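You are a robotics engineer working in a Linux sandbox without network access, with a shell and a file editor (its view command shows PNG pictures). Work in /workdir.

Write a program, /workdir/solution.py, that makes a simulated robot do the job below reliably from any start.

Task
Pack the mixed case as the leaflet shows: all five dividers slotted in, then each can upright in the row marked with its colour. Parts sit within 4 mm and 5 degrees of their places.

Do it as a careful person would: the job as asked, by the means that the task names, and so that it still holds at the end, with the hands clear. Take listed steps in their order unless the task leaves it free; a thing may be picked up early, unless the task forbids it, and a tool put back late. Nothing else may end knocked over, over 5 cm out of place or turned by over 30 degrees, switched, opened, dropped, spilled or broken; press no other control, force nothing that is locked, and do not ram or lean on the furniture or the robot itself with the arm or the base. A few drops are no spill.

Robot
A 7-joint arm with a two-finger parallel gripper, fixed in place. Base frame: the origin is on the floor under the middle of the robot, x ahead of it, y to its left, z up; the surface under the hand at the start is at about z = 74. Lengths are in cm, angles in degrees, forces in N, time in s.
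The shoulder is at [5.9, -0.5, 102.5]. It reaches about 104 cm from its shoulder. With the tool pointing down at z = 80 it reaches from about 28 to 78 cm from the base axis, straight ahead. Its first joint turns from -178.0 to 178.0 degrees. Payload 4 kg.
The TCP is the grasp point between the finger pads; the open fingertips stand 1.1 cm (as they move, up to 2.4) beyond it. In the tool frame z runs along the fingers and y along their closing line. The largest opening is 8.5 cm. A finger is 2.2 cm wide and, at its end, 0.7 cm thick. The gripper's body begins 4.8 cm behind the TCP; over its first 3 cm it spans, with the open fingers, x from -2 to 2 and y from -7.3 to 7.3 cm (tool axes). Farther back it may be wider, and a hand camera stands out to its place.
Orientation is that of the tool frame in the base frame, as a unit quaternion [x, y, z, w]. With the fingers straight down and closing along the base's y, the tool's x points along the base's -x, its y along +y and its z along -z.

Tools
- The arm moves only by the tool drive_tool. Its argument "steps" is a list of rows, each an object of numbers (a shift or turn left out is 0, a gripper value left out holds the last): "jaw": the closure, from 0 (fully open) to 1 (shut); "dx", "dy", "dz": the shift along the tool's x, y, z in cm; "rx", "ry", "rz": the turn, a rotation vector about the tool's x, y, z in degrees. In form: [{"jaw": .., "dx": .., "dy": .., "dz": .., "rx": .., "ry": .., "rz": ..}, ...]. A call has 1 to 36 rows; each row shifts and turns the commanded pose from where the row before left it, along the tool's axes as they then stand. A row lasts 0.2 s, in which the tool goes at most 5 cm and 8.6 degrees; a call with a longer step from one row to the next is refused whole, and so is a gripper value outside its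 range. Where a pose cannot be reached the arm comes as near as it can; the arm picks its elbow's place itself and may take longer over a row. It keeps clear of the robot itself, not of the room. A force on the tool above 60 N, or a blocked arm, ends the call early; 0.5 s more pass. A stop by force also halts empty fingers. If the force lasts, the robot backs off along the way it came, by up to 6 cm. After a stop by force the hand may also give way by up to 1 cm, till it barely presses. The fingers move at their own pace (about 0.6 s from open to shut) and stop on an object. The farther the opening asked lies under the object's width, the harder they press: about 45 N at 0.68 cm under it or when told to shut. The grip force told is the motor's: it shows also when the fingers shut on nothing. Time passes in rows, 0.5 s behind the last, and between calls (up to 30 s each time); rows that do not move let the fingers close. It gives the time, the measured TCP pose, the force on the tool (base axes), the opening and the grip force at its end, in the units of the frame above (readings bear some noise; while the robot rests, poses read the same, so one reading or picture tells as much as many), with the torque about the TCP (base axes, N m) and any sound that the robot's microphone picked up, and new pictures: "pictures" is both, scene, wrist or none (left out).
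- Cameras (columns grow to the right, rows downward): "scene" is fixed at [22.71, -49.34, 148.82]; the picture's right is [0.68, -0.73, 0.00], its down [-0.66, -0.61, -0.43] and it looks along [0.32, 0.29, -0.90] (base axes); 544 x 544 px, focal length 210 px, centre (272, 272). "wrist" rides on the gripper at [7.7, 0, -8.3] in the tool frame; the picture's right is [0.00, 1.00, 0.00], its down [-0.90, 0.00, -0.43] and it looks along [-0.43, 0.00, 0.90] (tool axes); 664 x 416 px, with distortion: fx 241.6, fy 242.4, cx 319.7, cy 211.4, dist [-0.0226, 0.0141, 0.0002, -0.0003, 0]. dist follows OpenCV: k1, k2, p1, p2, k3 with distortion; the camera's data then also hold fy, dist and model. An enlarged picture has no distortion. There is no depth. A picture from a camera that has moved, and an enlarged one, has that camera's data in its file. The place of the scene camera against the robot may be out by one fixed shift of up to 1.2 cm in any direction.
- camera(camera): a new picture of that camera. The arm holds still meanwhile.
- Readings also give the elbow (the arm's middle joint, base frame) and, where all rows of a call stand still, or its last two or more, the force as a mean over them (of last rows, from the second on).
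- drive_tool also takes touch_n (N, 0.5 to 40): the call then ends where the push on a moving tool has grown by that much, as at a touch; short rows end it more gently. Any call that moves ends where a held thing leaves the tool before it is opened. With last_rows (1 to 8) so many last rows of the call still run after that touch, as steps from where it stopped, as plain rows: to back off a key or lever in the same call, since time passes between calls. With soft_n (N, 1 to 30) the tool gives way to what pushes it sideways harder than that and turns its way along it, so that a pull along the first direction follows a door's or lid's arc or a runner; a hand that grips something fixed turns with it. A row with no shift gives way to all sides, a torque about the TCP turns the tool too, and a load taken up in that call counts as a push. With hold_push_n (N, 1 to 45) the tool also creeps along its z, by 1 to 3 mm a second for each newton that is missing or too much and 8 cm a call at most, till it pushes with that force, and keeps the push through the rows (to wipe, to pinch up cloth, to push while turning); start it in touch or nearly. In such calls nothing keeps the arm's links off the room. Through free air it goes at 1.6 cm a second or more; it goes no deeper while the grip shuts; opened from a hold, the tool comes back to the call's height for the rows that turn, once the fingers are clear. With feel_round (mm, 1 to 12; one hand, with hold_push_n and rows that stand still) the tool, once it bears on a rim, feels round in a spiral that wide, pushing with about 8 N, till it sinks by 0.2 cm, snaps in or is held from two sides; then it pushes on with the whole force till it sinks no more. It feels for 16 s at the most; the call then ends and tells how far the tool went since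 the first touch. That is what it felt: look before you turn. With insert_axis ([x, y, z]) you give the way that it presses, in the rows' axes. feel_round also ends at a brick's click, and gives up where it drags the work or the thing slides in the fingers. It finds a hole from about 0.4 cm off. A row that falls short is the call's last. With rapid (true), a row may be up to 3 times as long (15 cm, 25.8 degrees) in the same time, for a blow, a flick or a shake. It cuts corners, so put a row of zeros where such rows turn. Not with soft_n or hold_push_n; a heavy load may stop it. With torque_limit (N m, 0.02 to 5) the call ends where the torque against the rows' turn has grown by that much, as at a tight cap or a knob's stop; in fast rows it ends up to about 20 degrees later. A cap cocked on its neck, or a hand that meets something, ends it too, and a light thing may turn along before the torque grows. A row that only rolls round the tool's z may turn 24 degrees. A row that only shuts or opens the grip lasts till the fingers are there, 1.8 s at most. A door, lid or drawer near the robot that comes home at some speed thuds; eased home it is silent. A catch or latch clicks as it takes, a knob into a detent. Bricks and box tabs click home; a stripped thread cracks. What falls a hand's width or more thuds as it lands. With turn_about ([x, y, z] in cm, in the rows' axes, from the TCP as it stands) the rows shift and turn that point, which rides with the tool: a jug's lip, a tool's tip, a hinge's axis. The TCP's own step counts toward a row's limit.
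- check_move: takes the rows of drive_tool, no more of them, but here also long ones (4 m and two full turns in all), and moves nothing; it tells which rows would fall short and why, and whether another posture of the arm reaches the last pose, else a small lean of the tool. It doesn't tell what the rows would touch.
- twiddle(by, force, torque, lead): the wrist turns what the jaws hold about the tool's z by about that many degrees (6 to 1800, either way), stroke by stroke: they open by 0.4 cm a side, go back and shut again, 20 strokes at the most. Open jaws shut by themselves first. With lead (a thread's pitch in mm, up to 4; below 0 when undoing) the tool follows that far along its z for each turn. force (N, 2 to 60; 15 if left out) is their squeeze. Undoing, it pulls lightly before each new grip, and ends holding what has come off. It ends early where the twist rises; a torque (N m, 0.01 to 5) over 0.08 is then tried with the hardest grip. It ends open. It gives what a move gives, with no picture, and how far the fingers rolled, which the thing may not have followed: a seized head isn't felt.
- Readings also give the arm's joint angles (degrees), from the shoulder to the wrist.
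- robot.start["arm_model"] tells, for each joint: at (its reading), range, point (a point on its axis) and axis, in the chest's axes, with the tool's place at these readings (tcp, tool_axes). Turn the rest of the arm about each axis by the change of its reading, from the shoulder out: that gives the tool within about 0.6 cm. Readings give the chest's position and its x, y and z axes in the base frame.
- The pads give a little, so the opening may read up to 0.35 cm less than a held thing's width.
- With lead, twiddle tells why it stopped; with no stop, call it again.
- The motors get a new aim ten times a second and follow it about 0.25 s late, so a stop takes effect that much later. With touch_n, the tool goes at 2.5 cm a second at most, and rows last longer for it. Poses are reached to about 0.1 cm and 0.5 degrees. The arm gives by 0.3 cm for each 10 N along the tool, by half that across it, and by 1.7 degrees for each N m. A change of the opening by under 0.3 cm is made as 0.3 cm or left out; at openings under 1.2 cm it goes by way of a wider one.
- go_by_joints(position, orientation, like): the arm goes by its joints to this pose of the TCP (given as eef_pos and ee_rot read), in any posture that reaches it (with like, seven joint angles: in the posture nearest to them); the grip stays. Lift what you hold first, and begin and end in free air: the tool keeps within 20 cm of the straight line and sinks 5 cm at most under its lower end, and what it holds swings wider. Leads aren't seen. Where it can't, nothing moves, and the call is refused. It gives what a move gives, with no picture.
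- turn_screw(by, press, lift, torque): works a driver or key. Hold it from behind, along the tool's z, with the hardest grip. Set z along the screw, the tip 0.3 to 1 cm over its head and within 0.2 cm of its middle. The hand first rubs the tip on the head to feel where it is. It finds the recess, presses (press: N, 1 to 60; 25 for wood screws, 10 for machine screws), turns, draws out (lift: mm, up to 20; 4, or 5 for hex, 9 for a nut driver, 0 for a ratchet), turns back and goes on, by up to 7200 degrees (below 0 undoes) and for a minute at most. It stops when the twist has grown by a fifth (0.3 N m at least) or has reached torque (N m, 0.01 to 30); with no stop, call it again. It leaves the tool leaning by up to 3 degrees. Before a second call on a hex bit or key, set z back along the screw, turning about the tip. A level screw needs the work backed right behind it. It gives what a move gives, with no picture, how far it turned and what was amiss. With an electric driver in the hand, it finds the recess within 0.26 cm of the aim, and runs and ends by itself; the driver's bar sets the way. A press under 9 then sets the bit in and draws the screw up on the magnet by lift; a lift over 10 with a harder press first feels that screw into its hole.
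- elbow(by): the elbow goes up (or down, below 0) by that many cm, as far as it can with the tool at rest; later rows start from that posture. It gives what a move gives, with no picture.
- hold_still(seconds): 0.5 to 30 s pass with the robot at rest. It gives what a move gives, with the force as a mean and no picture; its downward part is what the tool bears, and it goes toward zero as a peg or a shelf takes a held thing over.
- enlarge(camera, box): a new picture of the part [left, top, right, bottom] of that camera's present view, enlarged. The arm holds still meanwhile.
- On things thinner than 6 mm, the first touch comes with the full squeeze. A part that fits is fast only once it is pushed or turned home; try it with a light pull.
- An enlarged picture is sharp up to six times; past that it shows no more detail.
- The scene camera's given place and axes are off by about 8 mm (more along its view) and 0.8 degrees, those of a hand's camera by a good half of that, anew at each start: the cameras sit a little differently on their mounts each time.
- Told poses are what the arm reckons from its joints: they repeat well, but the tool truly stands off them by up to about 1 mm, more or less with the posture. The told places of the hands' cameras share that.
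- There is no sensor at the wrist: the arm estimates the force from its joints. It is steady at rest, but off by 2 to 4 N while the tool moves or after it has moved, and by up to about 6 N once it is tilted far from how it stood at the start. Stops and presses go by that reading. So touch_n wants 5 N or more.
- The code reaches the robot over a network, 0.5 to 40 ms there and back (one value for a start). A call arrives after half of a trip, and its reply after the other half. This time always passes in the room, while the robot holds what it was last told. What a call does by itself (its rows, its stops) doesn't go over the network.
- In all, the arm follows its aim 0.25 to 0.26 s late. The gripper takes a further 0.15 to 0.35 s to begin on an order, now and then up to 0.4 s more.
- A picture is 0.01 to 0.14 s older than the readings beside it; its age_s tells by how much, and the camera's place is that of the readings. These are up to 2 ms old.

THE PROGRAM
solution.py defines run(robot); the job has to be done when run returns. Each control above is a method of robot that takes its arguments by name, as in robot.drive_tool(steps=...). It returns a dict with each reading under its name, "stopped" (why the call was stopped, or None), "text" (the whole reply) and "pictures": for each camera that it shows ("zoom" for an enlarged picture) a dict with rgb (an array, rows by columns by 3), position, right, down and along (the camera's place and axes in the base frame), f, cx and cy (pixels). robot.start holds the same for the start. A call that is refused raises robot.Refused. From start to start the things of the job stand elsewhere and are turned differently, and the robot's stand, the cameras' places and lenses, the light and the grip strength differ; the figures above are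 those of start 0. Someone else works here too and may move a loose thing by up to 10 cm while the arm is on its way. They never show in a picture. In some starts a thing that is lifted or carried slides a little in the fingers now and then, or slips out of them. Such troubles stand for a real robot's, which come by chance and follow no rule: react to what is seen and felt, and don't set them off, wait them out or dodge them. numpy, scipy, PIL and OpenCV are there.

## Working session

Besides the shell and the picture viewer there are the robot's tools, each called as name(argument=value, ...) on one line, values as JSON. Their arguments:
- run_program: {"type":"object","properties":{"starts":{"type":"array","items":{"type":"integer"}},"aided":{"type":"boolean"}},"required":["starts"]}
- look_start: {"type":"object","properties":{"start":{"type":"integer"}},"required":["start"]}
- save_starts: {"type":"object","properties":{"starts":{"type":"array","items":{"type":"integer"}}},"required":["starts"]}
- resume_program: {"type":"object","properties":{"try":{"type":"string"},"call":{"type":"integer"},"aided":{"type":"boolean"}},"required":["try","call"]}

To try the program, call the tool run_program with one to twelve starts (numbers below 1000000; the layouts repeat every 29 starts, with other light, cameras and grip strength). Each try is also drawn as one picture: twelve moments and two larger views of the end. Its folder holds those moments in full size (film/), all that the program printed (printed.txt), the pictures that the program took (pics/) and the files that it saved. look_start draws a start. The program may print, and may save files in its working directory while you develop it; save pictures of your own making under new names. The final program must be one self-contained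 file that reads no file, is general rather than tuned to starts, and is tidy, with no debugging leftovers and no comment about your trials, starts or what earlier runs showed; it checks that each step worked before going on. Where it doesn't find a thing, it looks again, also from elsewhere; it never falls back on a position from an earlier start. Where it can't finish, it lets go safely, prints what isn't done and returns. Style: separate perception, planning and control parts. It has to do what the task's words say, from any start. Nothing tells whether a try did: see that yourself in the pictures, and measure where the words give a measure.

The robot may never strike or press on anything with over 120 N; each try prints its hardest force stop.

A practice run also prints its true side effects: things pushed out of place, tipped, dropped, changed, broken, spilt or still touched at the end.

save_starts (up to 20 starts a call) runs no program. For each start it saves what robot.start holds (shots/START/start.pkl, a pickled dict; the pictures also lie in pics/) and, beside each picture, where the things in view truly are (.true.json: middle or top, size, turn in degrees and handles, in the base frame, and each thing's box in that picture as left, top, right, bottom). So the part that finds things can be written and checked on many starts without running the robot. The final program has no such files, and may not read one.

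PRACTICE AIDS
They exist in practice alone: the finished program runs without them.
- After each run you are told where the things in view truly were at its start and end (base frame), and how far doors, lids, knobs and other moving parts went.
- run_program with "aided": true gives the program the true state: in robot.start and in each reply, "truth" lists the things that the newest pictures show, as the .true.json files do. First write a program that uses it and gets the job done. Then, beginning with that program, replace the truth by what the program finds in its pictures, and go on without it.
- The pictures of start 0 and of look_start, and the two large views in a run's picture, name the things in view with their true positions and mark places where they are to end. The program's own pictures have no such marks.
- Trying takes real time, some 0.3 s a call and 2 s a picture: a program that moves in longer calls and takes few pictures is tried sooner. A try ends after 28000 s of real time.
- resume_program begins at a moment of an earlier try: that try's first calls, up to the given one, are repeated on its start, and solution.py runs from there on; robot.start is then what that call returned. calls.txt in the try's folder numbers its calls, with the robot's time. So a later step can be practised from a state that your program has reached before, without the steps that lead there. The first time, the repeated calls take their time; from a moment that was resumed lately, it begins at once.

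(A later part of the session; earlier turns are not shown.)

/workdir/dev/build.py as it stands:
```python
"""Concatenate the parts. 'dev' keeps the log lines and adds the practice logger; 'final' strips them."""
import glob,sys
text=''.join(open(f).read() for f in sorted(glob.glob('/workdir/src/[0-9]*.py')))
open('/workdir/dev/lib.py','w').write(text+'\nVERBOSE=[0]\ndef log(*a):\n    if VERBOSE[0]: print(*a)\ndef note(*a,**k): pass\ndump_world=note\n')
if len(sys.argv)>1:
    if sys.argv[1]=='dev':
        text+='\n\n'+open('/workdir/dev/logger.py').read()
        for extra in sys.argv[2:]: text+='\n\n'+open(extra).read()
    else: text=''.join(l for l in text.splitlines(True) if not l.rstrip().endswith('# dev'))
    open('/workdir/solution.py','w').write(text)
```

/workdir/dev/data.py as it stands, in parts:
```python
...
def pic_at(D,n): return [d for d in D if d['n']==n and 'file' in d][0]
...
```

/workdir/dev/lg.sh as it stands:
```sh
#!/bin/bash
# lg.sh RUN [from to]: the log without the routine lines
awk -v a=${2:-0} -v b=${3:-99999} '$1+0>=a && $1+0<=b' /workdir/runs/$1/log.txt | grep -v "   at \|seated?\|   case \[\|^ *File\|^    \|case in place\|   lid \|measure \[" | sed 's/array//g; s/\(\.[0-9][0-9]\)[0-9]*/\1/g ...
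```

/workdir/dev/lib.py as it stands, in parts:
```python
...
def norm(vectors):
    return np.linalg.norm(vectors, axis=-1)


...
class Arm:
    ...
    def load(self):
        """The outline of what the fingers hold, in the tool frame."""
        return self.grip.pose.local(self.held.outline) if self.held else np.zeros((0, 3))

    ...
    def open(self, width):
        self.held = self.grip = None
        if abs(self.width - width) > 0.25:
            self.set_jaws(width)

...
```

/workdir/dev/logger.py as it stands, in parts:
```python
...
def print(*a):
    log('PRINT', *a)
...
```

run_program(starts=[29,32,33,34,36,42,43,44,46,47], aided=true)

```text
start 29: the program ran to its end; ended at 764 s after 372 calls; force stops 0; side effects: none; picture: runs/020_start29/film.png
truly, at the start (base frame, cm): can case middle [45.8, -11.0, 77.9], turned -88.0 degrees; long divider middle [42.7, 12.1, 78.3], turned -2.0 degrees; long divider middle [42.6, 8.7, 78.3], turned -2.0 degrees; short divider middle [46.0, -31.6, 78.3], turned 4.0 degrees; short divider middle [46.3, -35.0, 78.3], turned 4.0 degrees; short divider middle [46.5, -38.4, 78.3], turned 4.0 degrees; pale ale can middle [42.1, 32.5, 81.8], turned -33.0 degrees; pale ale can middle [66.2, 19.3, 81.8], turned 133.0 degrees; pale ale can middle [55.0, 44.0, 81.8], turned 104.0 degrees; lager can middle [32.7, 20.7, 81.8], turned -129.0 degrees; lager can middle [53.8, 23.2, 81.8], turned -99.0 degrees; lager can middle [64.1, 1.2, 81.8], turned -39.0 degrees; red ale can middle [38.7, -49.2, 81.8], turned -92.0 degrees; red ale can middle [51.4, -47.4, 81.8], turned 177.0 degrees; red ale can middle [72.2, -50.4, 81.8], turned -111.0 degrees; stout can middle [36.1, -63.7, 81.8],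 turned -2.0 degrees
truly, at the end (base frame, cm): can case middle [45.6, -11.3, 77.9], turned -87.0 degrees; long divider middle [42.0, -11.5, 77.9], turned -87.0 degrees; long divider middle [49.2, -11.1, 77.9], turned -87.0 degrees; short divider middle [45.7, -11.3, 77.9], turned 3.0 degrees; short divider middle [46.0, -18.5, 77.9], turned 3.0 degrees; short divider middle [45.2, -4.1, 77.9], turned -177.0 degrees; pale ale can middle [37.8, -1.0, 82.2], turned -30.0 degrees; pale ale can middle [45.1, -0.5, 82.2], turned 136.0 degrees; pale ale can middle [52.2, -0.2, 82.2], turned 62.0 degrees; lager can middle [38.2, -8.1, 82.2], turned -126.0 degrees; lager can middle [45.5, -7.7, 82.2], turned -97.0 degrees; lager can middle [52.6, -7.4, 82.2], turned -36.0 degrees; red ale can middle [45.8, -14.8, 82.2], turned -90.0 degrees; red ale can middle [52.9, -14.4, 82.2], turned 180.0 degrees; red ale can middle [38.7, -15.3, 82.2], turned -34.0 degrees; stout can middle [46.1, -21.9, 82.2], turned 46.0 degrees

start 32: the program ran to its end; ended at 768 s after 365 calls; force stops 0; side effects: none; picture: runs/020_start32/film.png
truly, at the start (base frame, cm): can case middle [42.2, -7.2, 77.9], turned 4.0 degrees; long divider middle [49.8, 14.6, 78.3], turned 0.0 degrees; long divider middle [49.8, 11.2, 78.3], turned 0.0 degrees; short divider middle [42.0, -27.6, 78.3], turned 1.0 degrees; short divider middle [42.0, -31.0, 78.3], turned 1.0 degrees; short divider middle [42.1, -34.4, 78.3], turned 1.0 degrees; pale ale can middle [26.9, 42.9, 81.8], turned 57.0 degrees; pale ale can middle [44.1, 42.9, 81.8], turned 2.0 degrees; pale ale can middle [57.7, 35.3, 81.8], turned -43.0 degrees; lager can middle [28.4, 33.0, 81.8], turned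 -85.0 degrees; lager can middle [45.8, 29.0, 81.8], turned -4.0 degrees; lager can middle [57.4, 24.0, 81.8], turned 32.0 degrees; red ale can middle [27.7, -43.8, 81.8], turned -68.0 degrees; red ale can middle [42.0, -44.3, 81.8], turned -133.0 degrees; red ale can middle [60.0, -32.1, 81.8], turned 43.0 degrees; stout can middle [32.9, -54.3, 81.8], turned 172.0 degrees
truly, at the end (base frame, cm): can case middle [41.9, -6.8, 77.9], turned 4.0 degrees; long divider middle [41.7, -3.2, 77.9], turned 4.0 degrees; long divider middle [42.2, -10.4, 77.9], turned 4.0 degrees; short divider middle [41.9, -6.8, 77.9], turned -86.0 degrees; short divider middle [34.8, -7.3, 77.9], turned -86.0 degrees; short divider middle [49.0, -6.4, 77.9], turned -86.0 degrees; pale ale can middle [30.8, -0.3, 82.2], turned 61.0 degrees; pale ale can middle [31.1, -7.5, 82.2], turned 6.0 degrees; pale ale can middle [31.7, -14.9, 82.2], turned -26.0 degrees; lager can middle [37.8, 0.0, 82.2], turned -81.0 degrees; lager can middle [38.3, -6.9, 82.2], turned 0.0 degrees; lager can middle [38.8, -14.1, 82.2], turned 39.0 degrees; red ale can middle [45.1, 0.7, 82.2], turned -65.0 degrees; red ale can middle [45.4, -6.6, 82.2], turned -130.0 degrees; red ale can middle [45.9, -13.6, 82.2], turned 47.0 degrees; stout can middle [52.6, -5.9, 82.2], turned 175.0 degrees

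start 33: the program ran to its end; ended at 964 s after 473 calls; force stops 0; side effects: none; picture: runs/020_start33/film.png
truly, at the start (base frame, cm): can case middle [44.0, 2.6, 77.9], turned -95.0 degrees; long divider middle [44.5, 29.8, 78.3], turned 5.0 degrees; long divider middle [44.8, 26.5, 78.3], turned 5.0 degrees; short divider middle [45.5, -17.4, 78.3], turned 0.0 degrees; short divider middle [45.5, -20.8, 78.3], turned 0.0 degrees; short divider middle [45.5, -24.2, 78.3], turned 0.0 degrees; pale ale can middle [34.1, 51.9, 81.8], turned -123.0 degrees; pale ale can middle [46.3, 49.5, 81.8], turned -19.0 degrees; pale ale can middle [76.1, 41.8, 81.8], turned 16.0 degrees; lager can middle [30.6, 37.2, 81.8], turned 149.0 degrees; lager can middle [44.8, 39.3, 81.8], turned 97.0 degrees; lager can middle [65.2, 29.9, 81.8], turned 75.0 degrees; red ale can middle [33.7, -31.9, 81.8], turned -159.0 degrees; red ale can middle [63.9, -10.3, 81.8], turned 109.0 degrees; red ale can middle [66.9, -26.0, 81.8], turned -28.0 degrees; stout can middle [34.2, -43.2, 81.8], turned -74.0 degrees
truly, at the end (base frame, cm): can case middle [43.9, 2.3, 77.9], turned -95.0 degrees; long divider middle [40.4, 2.6, 77.9], turned 86.0 degrees; long divider middle [47.5, 2.0, 77.9], turned 86.0 degrees; short divider middle [43.9, 2.3, 77.9], turned -5.0 degrees; short divider middle [43.4, -4.8, 77.9], turned -4.0 degrees; short divider middle [44.5, 9.5, 77.9], turned -4.0 degrees; pale ale can middle [37.6, 13.5, 82.2], turned -128.0 degrees; pale ale can middle [44.7, 13.1, 82.2], turned -23.0 degrees; pale ale can middle [52.1, 12.5, 82.2], turned -63.0 degrees; lager can middle [37.0, 6.5, 82.2], turned 144.0 degrees; lager can middle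 [44.1, 5.9, 82.2], turned 93.0 degrees; lager can middle [51.3, 5.2, 82.2], turned 71.0 degrees; red ale can middle [36.6, -0.6, 82.2], turned -164.0 degrees; red ale can middle [43.7, -1.1, 82.2], turned 104.0 degrees; red ale can middle [50.7, -1.7, 82.2], turned -5.0 degrees; stout can middle [36.1, -7.9, 82.2], turned -49.0 degrees

start 34: the program ran to its end; ended at 980 s after 485 calls; force stops 0; side effects: none; picture: runs/020_start34/film.png
truly, at the start (base frame, cm): can case middle [57.2, 2.7, 77.9], turned -176.0 degrees; long divider middle [54.7, 22.0, 78.3], turned -1.0 degrees; long divider middle [54.6, 18.6, 78.3], turned -1.0 degrees; short divider middle [53.2, -15.3, 78.3], turned 1.0 degrees; short divider middle [53.2, -18.7, 78.3], turned 1.0 degrees; short divider middle [53.3, -22.1, 78.3], turned 1.0 degrees; pale ale can middle [39.5, 46.1, 81.8], turned -112.0 degrees; pale ale can middle [51.5, 40.7, 81.8], turned 110.0 degrees; pale ale can middle [65.8, 42.2, 81.8], turned -164.0 degrees; lager can middle [39.5, 31.7, 81.8], turned 8.0 degrees; lager can middle [50.6, 30.4, 81.8], turned -120.0 degrees; lager can middle [64.9, 30.7, 81.8], turned 158.0 degrees; red ale can middle [35.5, -35.0, 81.8], turned 163.0 degrees; red ale can middle [45.1, -36.3, 81.8], turned -3.0 degrees; red ale can middle [70.0, -18.4, 81.8], turned 69.0 degrees; stout can middle [37.6, -45.3, 81.8], turned 77.0 degrees
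truly, at the end (base frame, cm): can case middle [57.2, 2.9, 77.9], turned -176.0 degrees; long divider middle [57.0, 6.5, 77.9], turned 4.0 degrees; long divider middle [57.5, -0.7, 77.9], turned 4.0 degrees; short divider middle [57.2, 2.9, 77.9], turned -86.0 degrees; short divider middle [50.0, 2.4, 77.9], turned -86.0 degrees; short divider middle [64.5, 3.5, 77.9], turned -86.0 degrees; pale ale can middle [67.4, 11.0, 82.2], turned -106.0 degrees; pale ale can middle [68.1, 3.7, 82.2], turned 114.0 degrees; pale ale can middle [68.5, -3.4, 82.2], turned -160.0 degrees; lager can middle [60.1, 10.3, 82.2], turned 12.0 degrees; lager can middle [60.9, 3.2, 82.2], turned 94.0 degrees; lager can middle [61.2, -4.0, 82.2], turned 163.0 degrees; red ale can middle [52.9, 9.8, 82.2], turned 167.0 degrees; red ale can middle [53.7, 2.4, 82.2], turned 4.0 degrees; red ale can middle [54.0, -4.6, 82.2], turned 73.0 degrees; stout can middle [45.8, 9.3, 82.2], turned 82.0 degrees

start 36: the program ran to its end; ended at 964 s after 476 calls; force stops 0; side effects: none; picture: runs/020_start36/film.png
truly, at the start (base frame, cm): can case middle [40.3, -3.1, 77.9], turned -88.0 degrees; long divider middle [44.7, 22.2, 78.3], turned -11.0 degrees; long divider middle [44.0, 18.9, 78.3], turned -11.0 degrees; short divider middle [45.5, -22.4, 78.3], turned 0.0 degrees; short divider middle [45.5, -25.8, 78.3], turned 0.0 degrees; short divider middle [45.5, -29.2, 78.3], turned 0.0 degrees; pale ale can middle [34.9, 46.2, 81.8], turned 67.0 degrees; pale ale can middle [45.6, 40.0, 81.8], turned 109.0 degrees; pale ale can middle [58.1, 46.4, 81.8], turned -148.0 degrees; lager can middle [33.4, 34.7, 81.8], turned -125.0 degrees; lager can middle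 [67.6, 28.8, 81.8], turned 116.0 degrees; lager can middle [60.2, 2.5, 81.8], turned -148.0 degrees; red ale can middle [31.3, -38.0, 81.8], turned 94.0 degrees; red ale can middle [48.5, -37.5, 81.8], turned -118.0 degrees; red ale can middle [75.8, -39.0, 81.8], turned -121.0 degrees; stout can middle [31.8, -56.6, 81.8], turned -137.0 degrees
truly, at the end (base frame, cm): can case middle [40.1, -3.1, 77.9], turned -88.0 degrees; long divider middle [36.4, -3.2, 77.9], turned -88.0 degrees; long divider middle [43.7, -3.0, 77.9], turned -88.0 degrees; short divider middle [40.1, -3.0, 77.9], turned 2.0 degrees; short divider middle [40.3, -10.2, 77.9], turned 2.0 degrees; short divider middle [39.8, 4.1, 77.9], turned 2.0 degrees; pale ale can middle [32.5, 7.3, 82.2], turned 69.0 degrees; pale ale can middle [39.5, 7.8, 82.2], turned 111.0 degrees; pale ale can middle [46.8, 7.8, 82.2], turned -161.0 degrees; lager can middle [32.6, 0.3, 82.2], turned -123.0 degrees; lager can middle [47.1, 0.7, 82.2], turned 119.0 degrees; lager can middle [39.8, 0.5, 82.2], turned -146.0 degrees; red ale can middle [40.0, -6.7, 82.2], turned 96.0 degrees; red ale can middle [47.3, -6.4, 82.2], turned -116.0 degrees; red ale can middle [32.9, -6.8, 82.2], turned -74.0 degrees; stout can middle [33.2, -14.2, 82.2], turned -105.0 degrees

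start 42: the program ran to its end; ended at 794 s after 367 calls; force stops 0; side effects: none; picture: runs/020_start42/film.png
truly, at the start (base frame, cm): can case middle [52.9, -11.2, 77.9], turned -179.0 degrees; long divider middle [53.5, 11.8, 78.3], turned -5.0 degrees; long divider middle [53.2, 8.4, 78.3], turned -5.0 degrees; short divider middle [52.4, -32.5, 78.3], turned -2.0 degrees; short divider middle [52.3, -35.9, 78.3], turned -2.0 degrees; short divider middle [52.2, -39.3, 78.3], turned -2.0 degrees; pale ale can middle [38.8, 42.3, 81.8], turned -70.0 degrees; pale ale can middle [75.9, 22.1, 81.8], turned 95.0 degrees; pale ale can middle [59.5, 38.0, 81.8], turned 98.0 degrees; lager can middle [39.1, 19.2, 81.8], turned 102.0 degrees; lager can middle [48.2, 22.6, 81.8], turned -95.0 degrees; lager can middle [62.4, 21.6, 81.8], turned -100.0 degrees; red ale can middle [41.4, -48.2, 81.8], turned -97.0 degrees; red ale can middle [69.6, -30.3, 81.8], turned 107.0 degrees; red ale can middle [33.8, -35.9, 81.8], turned -70.0 degrees; stout can middle [42.0, -59.4, 81.8], turned 166.0 degrees
truly, at the end (base frame, cm): can case middle [53.0, -11.1, 77.9], turned -180.0 degrees; long divider middle [53.0, -7.5, 77.9], turned 0.0 degrees; long divider middle [53.0, -14.7, 77.9], turned 0.0 degrees; short divider middle [53.0, -11.1, 77.9], turned -90.0 degrees; short divider middle [45.9, -11.1, 77.9], turned -90.0 degrees; short divider middle [60.2, -11.0, 77.9], turned -90.0 degrees; pale ale can middle [63.8, -3.8, 82.2], turned -130.0 degrees; pale ale can middle [63.8, -18.3, 82.2], turned 95.0 degrees; pale ale can middle [63.9, -11.0, 82.2], turned 53.0 degrees; lager can middle [56.6, -3.7, 82.2], turned 102.0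 degrees; lager can middle [56.8, -10.9, 82.2], turned -125.0 degrees; lager can middle [56.5, -18.4, 82.2], turned -100.0 degrees; red ale can middle [49.4, -11.2, 82.2], turned -97.0 degrees; red ale can middle [49.4, -18.2, 82.2], turned 123.0 degrees; red ale can middle [49.3, -3.8, 82.2], turned -70.0 degrees; stout can middle [42.2, -18.4, 82.2], turned -164.0 degrees

start 43: the program ran to its end; ended at 886 s after 454 calls; force stops 0; side effects: none; picture: runs/020_start43/film.png
truly, at the start (base frame, cm): can case middle [39.6, -16.5, 77.9], turned -97.0 degrees; long divider middle [45.4, 8.1, 78.3], turned -3.0 degrees; long divider middle [45.2, 4.7, 78.3], turned -3.0 degrees; short divider middle [41.6, -37.0, 78.3], turned 2.0 degrees; short divider middle [41.7, -40.4, 78.3], turned 2.0 degrees; short divider middle [41.8, -43.8, 78.3], turned 2.0 degrees; pale ale can middle [28.9, 31.5, 81.8], turned 157.0 degrees; pale ale can middle [39.5, 27.2, 81.8], turned -50.0 degrees; pale ale can middle [59.2, 16.9, 81.8], turned 7.0 degrees; lager can middle [28.8, 15.3, 81.8], turned -126.0 degrees; lager can middle [40.0, 16.0, 81.8], turned -92.0 degrees; lager can middle [58.6, -12.1, 81.8], turned 109.0 degrees; red ale can middle [29.2, -52.6, 81.8], turned 156.0 degrees; red ale can middle [44.1, -54.6, 81.8], turned -120.0 degrees; red ale can middle [59.1, -23.8, 81.8], turned -49.0 degrees; stout can middle [28.3, -75.6, 81.8], turned -99.0 degrees
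truly, at the end (base frame, cm): can case middle [39.5, -17.5, 77.9], turned -97.0 degrees; long divider middle [35.9, -17.0, 77.9], turned 83.0 degrees; long divider middle [43.0, -17.9, 77.9], turned 83.0 degrees; short divider middle [39.5, -17.5, 77.9], turned -7.0 degrees; short divider middle [38.6, -24.6, 77.9], turned -7.0 degrees; short divider middle [40.4, -10.4, 77.9], turned -7.0 degrees; pale ale can middle [33.6, -5.9, 82.2], turned 150.0 degrees; pale ale can middle [40.7, -6.7, 82.2], turned -57.0 degrees; pale ale can middle [48.0, -7.8, 82.2], turned -15.0 degrees; lager can middle [32.7, -13.0, 82.2], turned -133.0 degrees; lager can middle [40.0, -14.0, 82.2], turned -125.0 degrees; lager can middle [47.0, -14.8, 82.2], turned 103.0 degrees; red ale can middle [31.8, -20.1, 82.2], turned 149.0 degrees; red ale can middle [46.0, -22.0, 82.2], turned -103.0 degrees; red ale can middle [39.1, -20.9, 82.2], turned -56.0 degrees; stout can middle [31.0, -27.4, 82.2], turned -45.0 degrees

start 44: the program ran to its end; ended at 820 s after 404 calls; force stops 0; side effects: none; picture: runs/020_start44/film.png
truly, at the start (base frame, cm): can case middle [49.1, -12.4, 77.9], turned -178.0 degrees; long divider middle [42.7, 7.7, 78.3], turned 3.0 degrees; long divider middle [42.9, 4.3, 78.3], turned 3.0 degrees; short divider middle [45.9, -30.9, 78.3], turned -6.0 degrees; short divider middle [45.6, -34.3, 78.3], turned -6.0 degrees; short divider middle [45.2, -37.7, 78.3], turned -6.0 degrees; pale ale can middle [38.7, 34.4, 81.8], turned 134.0 degrees; pale ale can middle [53.2, 31.5, 81.8], turned 50.0 degrees; pale ale can middle [61.5, 20.4, 81.8], turned 142.0 degrees; lager can middle [34.5, 19.9, 81.8], turned -130.0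 degrees; lager can middle [48.6, 19.7, 81.8], turned -118.0 degrees; lager can middle [65.1, 6.3, 81.8], turned 8.0 degrees; red ale can middle [30.1, -46.8, 81.8], turned 112.0 degrees; red ale can middle [42.1, -50.4, 81.8], turned 148.0 degrees; red ale can middle [64.5, -41.2, 81.8], turned 24.0 degrees; stout can middle [42.8, -69.4, 81.8], turned 30.0 degrees
truly, at the end (base frame, cm): can case middle [49.0, -12.9, 77.9], turned -178.0 degrees; long divider middle [48.9, -9.4, 77.9], turned 2.0 degrees; long divider middle [49.1, -16.5, 77.9], turned 2.0 degrees; short divider middle [49.0, -12.9, 77.9], turned -88.0 degrees; short divider middle [41.8, -13.2, 77.9], turned -88.0 degrees; short divider middle [56.1, -12.7, 77.9], turned -88.0 degrees; pale ale can middle [59.3, -5.3, 82.2], turned 91.0 degrees; pale ale can middle [59.7, -12.6, 82.2], turned 22.0 degrees; pale ale can middle [60.0, -19.8, 82.2], turned 114.0 degrees; lager can middle [52.3, -5.7, 82.2], turned -128.0 degrees; lager can middle [52.6, -12.7, 82.2], turned -143.0 degrees; lager can middle [52.8, -20.1, 82.2], turned 10.0 degrees; red ale can middle [45.0, -5.7, 82.2], turned 114.0 degrees; red ale can middle [45.4, -13.0, 82.2], turned 150.0 degrees; red ale can middle [45.7, -20.3, 82.2], turned 56.0 degrees; stout can middle [37.8, -6.1, 82.2], turned 37.0 degrees

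start 46: the program ran to its end; ended at 805 s after 401 calls; force stops 0; side effects: none; picture: runs/020_start46/film.png
truly, at the start (base frame, cm): can case middle [41.1, -6.7, 77.9], turned -94.0 degrees; long divider middle [40.5, 16.9, 78.3], turned 0.0 degrees; long divider middle [40.5, 13.5, 78.3], turned 0.0 degrees; short divider middle [37.9, -28.5, 78.3], turned 2.0 degrees; short divider middle [38.0, -31.9, 78.3], turned 2.0 degrees; short divider middle [38.1, -35.3, 78.3], turned 2.0 degrees; pale ale can middle [26.3, 48.9, 81.8], turned 63.0 degrees; pale ale can middle [42.9, 37.0, 81.8], turned -10.0 degrees; pale ale can middle [55.6, 47.0, 81.8], turned 56.0 degrees; lager can middle [28.9, 32.7, 81.8], turned -65.0 degrees; lager can middle [45.7, 24.7, 81.8], turned -122.0 degrees; lager can middle [58.2, 26.6, 81.8], turned 29.0 degrees; red ale can middle [33.3, -45.6, 81.8], turned -79.0 degrees; red ale can middle [58.4, -44.3, 81.8], turned 7.0 degrees; red ale can middle [47.6, -44.4, 81.8], turned -128.0 degrees; stout can middle [40.0, -60.0, 81.8], turned 56.0 degrees
truly, at the end (base frame, cm): can case middle [40.9, -6.1, 77.9], turned -93.0 degrees; long divider middle [37.3, -5.9, 77.9], turned 87.0 degrees; long divider middle [44.4, -6.3, 77.9], turned 87.0 degrees; short divider middle [40.9, -6.1, 77.9], turned -3.0 degrees; short divider middle [40.4, -13.2, 77.9], turned -3.0 degrees; short divider middle [41.3, 1.0, 77.9], turned -3.0 degrees; pale ale can middle [41.4, 4.8, 82.2], turned 59.0 degrees; pale ale can middle [34.3, 5.2, 82.2], turned -13.0 degrees; pale ale can middle [48.5, 4.3, 82.2], turned 53.0 degrees; lager can middle [33.8, -2.0, 82.2], turned -68.0 degrees; lager can middle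 [41.0, -2.4, 82.2], turned -125.0 degrees; lager can middle [48.3, -2.9, 82.2], turned 26.0 degrees; red ale can middle [33.4, -9.2, 82.2], turned -82.0 degrees; red ale can middle [47.8, -10.2, 82.2], turned 4.0 degrees; red ale can middle [40.5, -9.7, 82.2], turned -130.0 degrees; stout can middle [47.3, -17.1, 82.2], turned 52.0 degrees

start 47: the program ran to its end; ended at 727 s after 362 calls; force stops 0; side effects: none; picture: runs/020_start47/film.png
truly, at the start (base frame, cm): can case middle [49.5, -2.0, 77.9], turned -90.0 degrees; long divider middle [51.9, 20.9, 78.3], turned 0.0 degrees; long divider middle [51.9, 17.5, 78.3], turned 0.0 degrees; short divider middle [48.0, -22.2, 78.3], turned -3.0 degrees; short divider middle [47.8, -25.6, 78.3], turned -3.0 degrees; short divider middle [47.7, -29.0, 78.3], turned -3.0 degrees; pale ale can middle [39.0, 38.7, 81.8], turned 80.0 degrees; pale ale can middle [65.6, 39.1, 81.8], turned 160.0 degrees; pale ale can middle [66.2, 27.5, 81.8], turned -102.0 degrees; lager can middle [49.5, 44.7, 81.8], turned 158.0 degrees; lager can middle [53.4, 31.4, 81.8], turned -143.0 degrees; lager can middle [69.9, -0.6, 81.8], turned -149.0 degrees; red ale can middle [40.1, -38.3, 81.8], turned -95.0 degrees; red ale can middle [55.7, -41.3, 81.8], turned -159.0 degrees; red ale can middle [65.9, -10.7, 81.8], turned -89.0 degrees; stout can middle [43.4, -50.9, 81.8], turned 165.0 degrees
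truly, at the end (base frame, cm): can case middle [49.5, -1.7, 77.9], turned -90.0 degrees; long divider middle [45.8, -1.7, 77.9], turned 90.0 degrees; long divider middle [53.1, -1.8, 77.9], turned 90.0 degrees; short divider middle [49.5, -1.7, 77.9], turned 0.0 degrees; short divider middle [49.5, -9.0, 77.9], turned 0.0 degrees; short divider middle [49.5, 5.5, 77.9], turned 0.0 degrees; pale ale can middle [42.2, 9.2, 82.2], turned 80.0 degrees; pale ale can middle [56.9, 9.1, 82.2], turned 130.0 degrees; pale ale can middle [49.7, 9.1, 82.2], turned -102.0 degrees; lager can middle [49.6, 1.9, 82.2], turned 159.0 degrees; lager can middle [42.2, 2.0, 82.2], turned -144.0 degrees; lager can middle [56.9, 1.9, 82.2], turned -134.0 degrees; red ale can middle [42.2, -5.3, 82.2], turned -95.0 degrees; red ale can middle [56.6, -5.2, 82.2], turned -159.0 degrees; red ale can middle [49.6, -5.3, 82.2], turned -74.0 degrees; stout can middle [49.3, -12.4, 82.2], turned 164.0 degrees
```

```bash
cd /workdir; python3 dev/rep.py 020; cat runs/020_start29/printed.txt; ls runs/020_start29 runs/020_start29/film
```

```text
== 020_start29 372 END 764.2 cpu 47 pics 77
  seat -0.01 0.02 0.01 0.02 0.01 0.01 0.01 0.01 0.01 0.01 -0.01 0.02 0.01 -0.01 -0.01 0.04 0.01 0.03 0.01
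  case err mean [-0.09 -0.01] sd [0.03 0.03] max 0.18
   372 PRINT The case is packed.
== 020_start32 365 END 768.2 cpu 42 pics 76
  seat -0.02 -0.02 -0.01 -0.03 0.01 0.24 0.03 0.0 0.14 -0.01 0.01 0.03 0.0 0.02 -0.01 0.01 0.04 -0.01
  case err mean [0.01 0.03] sd [0.04 0.03] max 0.1
   365 PRINT The case is packed.
== 020_start33 473 END 964.4 cpu 68 pics 129
  seat -0.03 0.01 0.0 0.01 0.29 -0.03 0.04 -0.03 0.03 -0.01 -0.02 0.67 -0.01 0.01 0.02 0.52 0.01
  case err mean [-0.04 -0.02] sd [0.06 0.09] max 0.25
   340 PRINT Looking again: the black can is not where it was seen.
   429 PRINT Looking again: no part that is left can be moved.
   473 PRINT The case is packed.
== 020_start34 485 END 980.4 cpu 69 pics 117
  seat 0.01 -0.02 -0.03 -0.02 -0.03 0.0 0.0 -0.02 6.93 0.22 0.1 6.93 0.27 0.64 0.05 0.01 0.26 0.53 0.0 0.12 -0.01
  case err mean [-0.12  0.04] sd [0.05 0.06] max 0.24
    43 PRINT Looking again: the long divider slipped out of the fingers.
   249 PRINT Looking again: the blue can does not go in.
   313 PRINT Looking again: the blue can does not go in.
   485 PRINT The case is packed.
== 020_start36 476 END 964.5 cpu 80 pics 124
  seat -0.01 -0.01 0.0 -0.01 0.0 0.0 -0.02 0.03 0.04 0.02 0.0 0.01 0.01 0.03 0.01 0.04 -0.01 0.03
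  case err mean [-0.08  0.08] sd [0.05 0.09] max 0.29
   353 PRINT Looking again: the black can is not where it was seen.
   432 PRINT Looking again: the arm did not arrive (out of reach).
   476 PRINT The case is packed.
== 020_start42 367 END 794.5 cpu 47 pics 76
  seat 0.0 0.0 -0.03 0.01 -0.06 0.01 0.0 -0.01 -0.01 -0.0 0.01 0.0 0.03 -0.0 0.01 0.01 0.0 -0.07
  case err mean [ 0.05 -0.03] sd [0.03 0.04] max 0.11
   367 PRINT The case is packed.
== 020_start43 454 END 885.5 cpu 59 pics 103
  seat 1.8 0.02 -0.02 0.01 0.03 -0.04 0.01 0.0 -0.01 -0.02 0.0 0.02 0.02 0.01 -0.01 -0.02 0.01 0.02 0.0
  case err mean [-0.07  0.02] sd [0.04 0.08] max 0.17
   230 PRINT Looking again: the blue can slipped out of the fingers.
   301 PRINT Looking again: the red can slipped out of the fingers.
   454 PRINT The case is packed.
== 020_start44 404 END 819.8 cpu 51 pics 90
  seat -0.01 0.01 -0.02 0.01 -0.05 -0.01 0.01 0.04 0.02 0.05 -0.03 0.01 0.0 0.02 -0.01 0.02 0.0 -0.03 -0.01
  case err mean [-0.23  0.04] sd [0.03 0.03] max 0.32
   358 PRINT Looking again: the black can slipped out of the fingers.
   404 PRINT The case is packed.
== 020_start46 401 END 805.0 cpu 51 pics 89
  seat 0.02 0.0 0.02 -0.03 0.01 -0.0 0.0 0.03 0.02 0.01 0.01 0.03 -0.02 0.02 0.02 0.06 -0.01 0.0 0.01
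  case err mean [-0.12  0.12] sd [0.04 0.05] max 0.25
   341 PRINT Looking again: there is no way for the black can.
   341 PRINT Looking again: there is no way for the black can.
   401 PRINT The case is packed.
== 020_start47 362 END 727.1 cpu 42 pics 76
  seat -0.03 -0.06 -0.01 0.0 -0.06 -0.04 -0.06 -0.01 -0.02 -0.02 -0.02 -0.03 -0.02 -0.04 -0.01 0.01 -0.03 -0.08
  case err mean [0.   0.05] sd [0.02 0.03] max 0.12
   362 PRINT The case is packed.
runs/020_start29:
calls.txt
data.json
film
film.png
log.txt
pics
printed.txt
solution.py

runs/020_start29/film:
00_0s.png
01_30s.png
02_68s.png
03_95s.png
04_130s.png
05_165s.png
06_233s.png
07_299s.png
08_380s.png
09_471s.png
10_657s.png
11_764s.png
```

```bash
cd /workdir; W=250 dev/lg.sh 020_start33 325 445; echo; W=250 dev/lg.sh 020_start34 30 75; W=250 dev/lg.sh 020_start34 236 335
```

```text
326 grip 6.51
332 SEAT 0.52
338 FILL black can [-10.8 7.2]
338 pick black can [ 34.32 -43.27 89.7 ] grip [-0. -0. -3.1] 6.6 8.5 False 0.0 tool (([ 0., -0., 0.]), 44.99) -> [35.91 -8.03 90.1 ] [0. 0. 1.] (([ 0., -0., 0.]), 40.61)
340 PRINT Looking again: the black can is not where it was seen.
366 search black can [(np.float64(0.15), ([36.2 , -7.32, 82.29])), (np.float64(0.13), ([27.36, 3.11, 92.24])), (np.float64(0.05), ([78.07, 65.94, 86.09])), (np.float64(0.03), ([50.28, 61.61, 93.37]))]
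374 ends [None, np.float32(0.05)]
374 examine black can 0.16 [21.29 -2.45 80.44] yaw 12 tilt 103 4
383 ends [None, np.float32(0.06)]
383 examine black can 0.17 [29.34 -0.29 95.13] yaw -21 tilt 146 4
389 ends [None, np.float32(0.02)]
389 examine black can 0.18 [80.37 62.8 86.21] yaw 41 tilt 127 3
405 search black can [(np.float64(0.13), ([36.26, -7.32, 82.22])), (np.float64(0.11), ([28.7 , 2.18, 93.14])), (np.float64(0.05), ([78.02, 68.29, 83.12])), (np.float64(0.02), ([47.38, 64.83, 94.31]))]
414 ends [None, np.float32(0.06)]
414 examine black can 0.16 [21.48 -4.61 81.2 ] yaw 27 tilt 125 4
423 ends [None, np.float32(0.04)]
423 examine black can 0.17 [30.73 -2.73 94.76] yaw 7 tilt 133 4
429 ends [np.float32(0.01), None]
429 examine black can 0.18 [75.19 72.47 88.37] yaw -17 tilt 96 3
429 survey [43.91 2.31] 85.49 [ 0.05 -0.1 -0.97 0.22 0.38 -0.06] [79.92 8.76 86.86] [1, 1, 1, 1, 1, 1, 1, 1, 1, 1, 1, 1, 1, 1, 1, 1, 0] strays [] missing ['black can']
429 FILL black can [-10.8 7.2]
429 PRINT Looking again: no part that is left can be moved.

 30 pick long divider [54.5 18.66 78.3 ] grip [0. 0. 2.94] 0.3 2.0 False 0.0 tool (([ 0., -0., 0.]), -1.37) -> [57.34 -0.83 77.9 ] [0. 0. 1.] (([ 0., -0., 0.]), 4.32)
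 35 grip 0.29
 43 alarm 0.0
 43 PRINT Looking again: the long divider slipped out of the fingers.
 70 survey [57.18 2.8 ] 4.43 [ 0.55 -0.25 0.8 -0.17 -0.36 -0.11] [86.38 -4.72 86.86] [1, 0, 0, 0, 0] strays [] missing []
 70 FILL long divider [0. 3.6]
 74 pick long divider [54.55 22.1 78.3 ] grip [-0.63 0. 2.85] 0.3 2.0 False 0.6 tool (([ 0.38, 15. , -0. ]), -1.46) -> [56.9 6.39 77.9 ] [0. 0. 1.] (([-1.16, 14.96, 0. ]), 4.43)
240 grip 6.59
248 SEAT 6.93
249 PRINT Looking again: the blue can does not go in.
252 SEAT 0.22
282 search blue can [(np.float64(0.37), ([59.85, 35.43, 77.47]))]
290 ends [np.float32(0.09), None]
290 examine blue can 0.73 [59.92 35.56 77.24] yaw -115 tilt 91 4
290 survey [57.15 3.03] 4.46 [ 0.55 -0.25 0.8 -0.17 -0.36 -0.11] [86.38 -4.72 86.86] [1, 1, 1, 1, 1, 1, 1, 1, 1, 0, 0, 0, 0, 0, 0, 0, 0] strays [('blue can', ([59.92, 35.56, 77.24]))] missing []
290 RIGHT blue can [59.92 35.56 77.24]
290 pick blue can [67.03 32.25 77.15] grip [-0.11 -0.42 -9.95] 6.6 8.5 False 0.47 tool (([17.6 , 25.72, -0. ]), -23.45) -> [59.6 35.08 89.7 ] [0. 0. 1.] (([-30. , -51.96, 0. ]), -30.0)
294 grip 6.56
297 SEAT 0.1
300 FILL blue can [3.6 0. ]
300 pick blue can [59.6 35.08 89.7 ] grip [-0. -0. -3.1] 6.6 8.5 False 0.0 tool (([ 0., -0., 0.]), 134.99) -> [60.74 3.31 90.1 ] [0. 0. 1.] (([ 0., -0., 0.]), 139.45)
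306 grip 6.53
312 SEAT 6.93
313 PRINT Looking again: the blue can does not go in.
316 SEAT 0.27
```

```bash
cd /workdir; W=250 dev/lg.sh 020_start36 340 476; echo; W=250 dev/lg.sh 020_start46 325 400; python3 - <<'EOF'
import json
D=json.load(open('/workdir/runs/020_start29/data.json'))
T=[d for d in D if d.get('truth')][-1]['truth']
print(len(T)); print(T[0]); print(T[1]); print(T[-1])
EOF
```

```text
345 SEAT -0.01
351 FILL black can [-10.8 7.2]
351 pick black can [ 31.8 -56.55 89.7 ] grip [-0. -0. -3.1] 6.6 8.5 False 0.0 tool (([ 0., -0., 0.]), 45.0) -> [ 33.19 -13.99 90.1 ] [0. 0. 1.] (([ 0., -0., 0.]), 47.26)
353 PRINT Looking again: the black can is not where it was seen.
379 search black can [(np.float64(0.14), ([23.1 , 1.35, 87.99])), (np.float64(0.14), ([ 33.55, -14.34, 83.57])), (np.float64(0.04), ([86.45, 68.27, 81.59])), (np.float64(0.04), ([46.72, 64.19, 83.41]))]
387 ends [np.float32(0.06), None]
387 examine black can 0.12 [26.01 -1.18 88.11] yaw 0 tilt 100 4
396 ends [np.float32(0.09), None]
396 examine black can 0.17 [ 29.06 -12.62 86.96] yaw 108 tilt 119 4
412 search black can [(np.float64(0.12), ([ 33.56, -14.37, 83.62])), (np.float64(0.11), ([23.18, 2.24, 86.15])), (np.float64(0.05), ([85.44, 64.98, 77.3 ])), (np.float64(0.03), ([50.6 , 63.37, 84.74]))]
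421 ends [np.float32(0.07), None]
421 examine black can 0.13 [ 26.48 -11.98 86.37] yaw -152 tilt 115 4
429 ends [None, np.float32(0.06)]
429 examine black can 0.22 [14.79 0.46 83.61] yaw 22 tilt 162 4
429 survey [39.98 -3. ] 92.05 [ 0.08 -0.61 -0.39 0.05 0.42 -0.38] [80.41 -5.02 86.86] [1, 1, 1, 1, 1, 1, 1, 1, 1, 1, 1, 1, 1, 1, 1, 1, 0] strays [('black can', ([14.79, 0.46, 83.61]))] missing []
429 RIGHT black can [14.79 0.46 83.61]
429 pick black can [13.83 -1.78 76.15] grip [-0.12 0.45 -8.02] 6.6 8.5 False 0.0 tool (([53.39, 13. , -0. ]), -87.73) -> [40.2 33.05 77.3 ] [-0.26 0.97 0. ] (([-14.14, -14.14, 0. ]), -45.00)
432 PRINT Looking again: the arm did not arrive (out of reach).
458 survey [39.97 -3.04] 92.04 [ 0.08 -0.61 -0.39 0.05 0.42 -0.38] [80.41 -5.02 86.86] [1, 1, 1, 1, 1, 1, 1, 1, 1, 1, 1, 1, 1, 1, 1, 1, 0] strays [] missing []
458 FILL black can [-10.8 7.2]
458 pick black can [ 31.8 -56.55 89.7 ] grip [-0. -0. -3.1] 6.6 8.5 False 0.0 tool (([ 0., -0., 0.]), 15.00) -> [ 33.16 -14.09 90.1 ] [0. 0. 1.] (([ 0., -0., 0.]), 47.03)
463 grip 6.53
469 SEAT 0.03
476 PRINT The case is packed.
476 END 964.5 cpu 80 pics 124

329 SEAT 0.06
335 FILL black can [-10.8 7.2]
335 pick black can [ 64.45 -58.25 89.7 ] grip [-0. -0. -3.1] 6.6 8.5 False 1.2 tool (([-16.97, -16.97, 0. ]), -45.00) -> [ 56.35 -56.72 89.7 ] [0. 0. 1.] (([-20.78, -12. , 0. ]), -60.00)
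341 grip 6.6
341 PRINT Looking again: there is no way for the black can.
341 PRINT Looking again: there is no way for the black can.
342 SEAT -0.01
372 survey [40.79 -6.06] 86.64 [-0.54 -0.44 -0.09 -0.15 -0.34 -0.29] [76.42 -7.26 86.86] [1, 1, 1, 1, 1, 1, 1, 1, 1, 1, 1, 1, 1, 1, 1, 1, 0] strays [] missing []
372 FILL black can [-10.8 7.2]
372 pick black can [ 64.47 -58.3 89.7 ] grip [-0. -0. -3.1] 6.6 8.5 False 1.8 tool (([-34.77, -9.32, 0. ]), -75.00) -> [ 56.35 -56.72 89.7 ] [0. 0. 1.] (([-31.18, -18. , 0. ]), -60.00)
377 grip 6.52
380 SEAT 0.0
383 FILL black can [-10.8 7.2]
383 pick black can [ 56.35 -56.72 89.7 ] grip [-0. -0. -3.1] 6.6 8.5 False 0.6 tool (([-8.49, -8.49, 0. ]), -45.00) -> [ 32.97 -16.42 90.1 ] [0. 0. 1.] (([ 7.97, -8.97, 0. ]), 41.63)
389 grip 6.56
394 SEAT 0.01
16
{'name': 'can case', 'centre': [45.6, -11.3, 77.9], 'size': [31.2, 22.0, 7.8], 'yaw': -87.0, 'tilt': 0, 'foot_top_z': [74.0, 81.8]}
{'name': 'long divider', 'centre': [42.0, -11.5, 77.9], 'size': [28.3, 0.3, 7.0], 'yaw': -87.0, 'tilt': 0, 'foot_top_z': [74.4, 81.4]}
{'name': 'stout can', 'centre': [46.1, -21.9, 82.2], 'size': [6.6, 6.6, 15.7], 'yaw': 46.0, 'tilt': 0, 'foot_top_z': [74.4, 90.1]}
```

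```bash
cd /workdir; cat dev/mont.py; grep -n "measure" runs/020_start33/log.txt | tail -13 | cut -c1-80;  grep -n "measure" runs/020_start36/log.txt | tail -13| cut -c1-80; rm -f /tmp/m.png; python3 - <<'EOF'
import sys; sys.path.insert(0,'dev')
from data import *
ims=[]
for run,n in (('020_start33',340),('020_start36',353)):
    D=load(run); d=pic_at(D,n); ims.append(cv2.imread(d['file'])); print(d['eef_pos'],[ (t['name'],t['centre']) for t in d['truth']][:4])
D=load('020_start34')
for d in D:
    if 'file' in d and (236<=d['n']<=249 or 300<=d['n']<=313):
        ims.append(cv2.imread(d['file'])); p=np.array(d['eef_pos']); t=min(d['truth'],key=lambda t:norm(t['centre']-p)); print(d['n'],p,t, [t for t in d['truth'] if 'case' in t['name']])
ims=ims[:6]
cv2.imwrite('/tmp/m.png',np.vstack([np.hstack(ims[i:i+2]) for i in range(0,len(ims)-1,2)]))
EOF
```

```text
import sys,cv2,numpy as np
def mont(files,out,cols=2,scale=1.0):
    ims=[cv2.imread(f) if isinstance(f,str) else f for f in files]
    h=max(i.shape[0] for i in ims); w=max(i.shape[1] for i in ims)
    rows=(len(ims)+cols-1)//cols
    M=np.zeros((h*rows,w*cols,3),np.uint8)
    for k,i in enumerate(ims):
        y,x=(k//cols)*h,(k%cols)*w
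        M[y:y+i.shape[0],x:x+i.shape[1]]=i
        if isinstance(files[k],str): cv2.putText(M,'/'.join(files[k].split('/')[-3::2]),(x+4,y+14),0,0.45,(0,255,255),1)
    if scale!=1: M=cv2.resize(M,None,fx=scale,fy=scale,interpolation=cv2.INTER_AREA if scale<1 else cv2.INTER_CUBIC)
    cv2.imwrite(out,M)
if __name__=='__main__':
    mont(sys.argv[4:],sys.argv[1],int(sys.argv[2]),float(sys.argv[3]))
166:153   measure [ 0.25 -0.23  0.  ] 0.59
186:171   measure [ 0.08 -0.08  0.  ] 0.56
205:188   measure [-0.2   0.08  0.  ] 0.38
224:205   measure [0.07 0.1  0.  ] 0.51
243:222   measure [-0.1  -0.02  0.  ] 0.55
263:240   measure [-0.02  0.02  0.  ] 0.43
283:258   measure [ 0.1  -0.05  0.  ] 0.55
302:275   measure [ 0.2  -0.15  0.  ] 0.35
319:290   measure [-0.18 -0.18  0.  ] 0.19
338:307   measure [-0.15 -0.25  0.  ] 0.53
356:323   measure [ 0.05 -0.1   0.  ] 0.3
375:340   measure [ 0.02 -0.02  0.  ] 0.17
461:457   measure [-0.02 -0.02  0.  ] 0.22
185:171   measure [0.15 0.   0.  ] 0.53
205:189   measure [ 0.   -0.12  0.  ] 0.44
224:206   measure [ 0.07 -0.05  0.  ] 0.56
243:223   measure [ 0.05 -0.23  0.  ] 0.57
263:241   measure [0.08 0.05 0.  ] 0.57
283:260   measure [-0.12 -0.1   0.  ] 0.57
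302:277   measure [0.   0.15 0.  ] 0.22
319:292   measure [ 0.07 -0.05  0.  ] 0.59
332:304   measure [-0.05  0.05  0.  ] 0.58
349:319   measure [-0.2  -0.12  0.  ] 0.59
368:336   measure [ 0.02 -0.02  0.  ] 0.39
387:353   measure [ 0.   -0.32  0.  ] 0.14
466:460   measure [ 0.12 -0.08  0.  ] 0.25
[34.36, -43.28, 95.54] [('can case', [43.9, 2.3, 77.9]), ('long divider', [40.3, 2.6, 77.9]), ('long divider', [47.5, 2.0, 77.9]), ('short divider', [43.9, 2.3, 77.9])]
[31.94, -56.43, 95.29] [('can case', [40.1, -3.1, 77.9]), ('long divider', [36.4, -3.2, 77.9]), ('long divider', [43.7, -3.0, 77.9]), ('short divider', [40.1, -3.0, 77.9])]
237 [50.5  30.26 95.51] {'name': 'lager can', 'centre': [50.6, 30.4, 81.8], 'size': [6.6, 6.6, 15.7], 'yaw': -120.0, 'tilt': 0, 'foot_top_z': [74.0, 89.7]} [{'name': 'can case', 'centre': [57.2, 3.0, 77.9], 'size': [31.2, 22.0, 7.8], 'yaw': -176.0, 'tilt': 0, 'foot_top_z': [74.0, 81.8]}]
245 [60.64  3.27 99.44] {'name': 'lager can', 'centre': [58.6, 5.1, 90.7], 'size': [6.6, 6.6, 15.7], 'yaw': -122.0, 'tilt': 23, 'foot_top_z': [81.9, 99.4]} [{'name': 'can case', 'centre': [57.2, 2.9, 77.9], 'size': [31.2, 22.0, 7.8], 'yaw': -176.0, 'tilt': 0, 'foot_top_z': [74.0, 81.8]}]
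303 [59.61 35.07 95.66] {'name': 'lager can', 'centre': [59.5, 35.1, 81.8], 'size': [6.6, 6.6, 15.7], 'yaw': 92.0, 'tilt': 0, 'foot_top_z': [74.0, 89.7]} [{'name': 'can case', 'centre': [57.2, 2.9, 77.9], 'size': [31.2, 22.0, 7.8], 'yaw': -176.0, 'tilt': 0, 'foot_top_z': [74.0, 81.8]}]
311 [60.77  3.29 99.6 ] {'name': 'lager can', 'centre': [59.4, 4.5, 90.6], 'size': [6.6, 6.6, 15.7], 'yaw': 94.0, 'tilt': 14, 'foot_top_z': [81.8, 99.3]} [{'name': 'can case', 'centre': [57.2, 2.9, 77.9], 'size': [31.2, 22.0, 7.8], 'yaw': -176.0, 'tilt': 0, 'foot_top_z': [74.0, 81.8]}]
```

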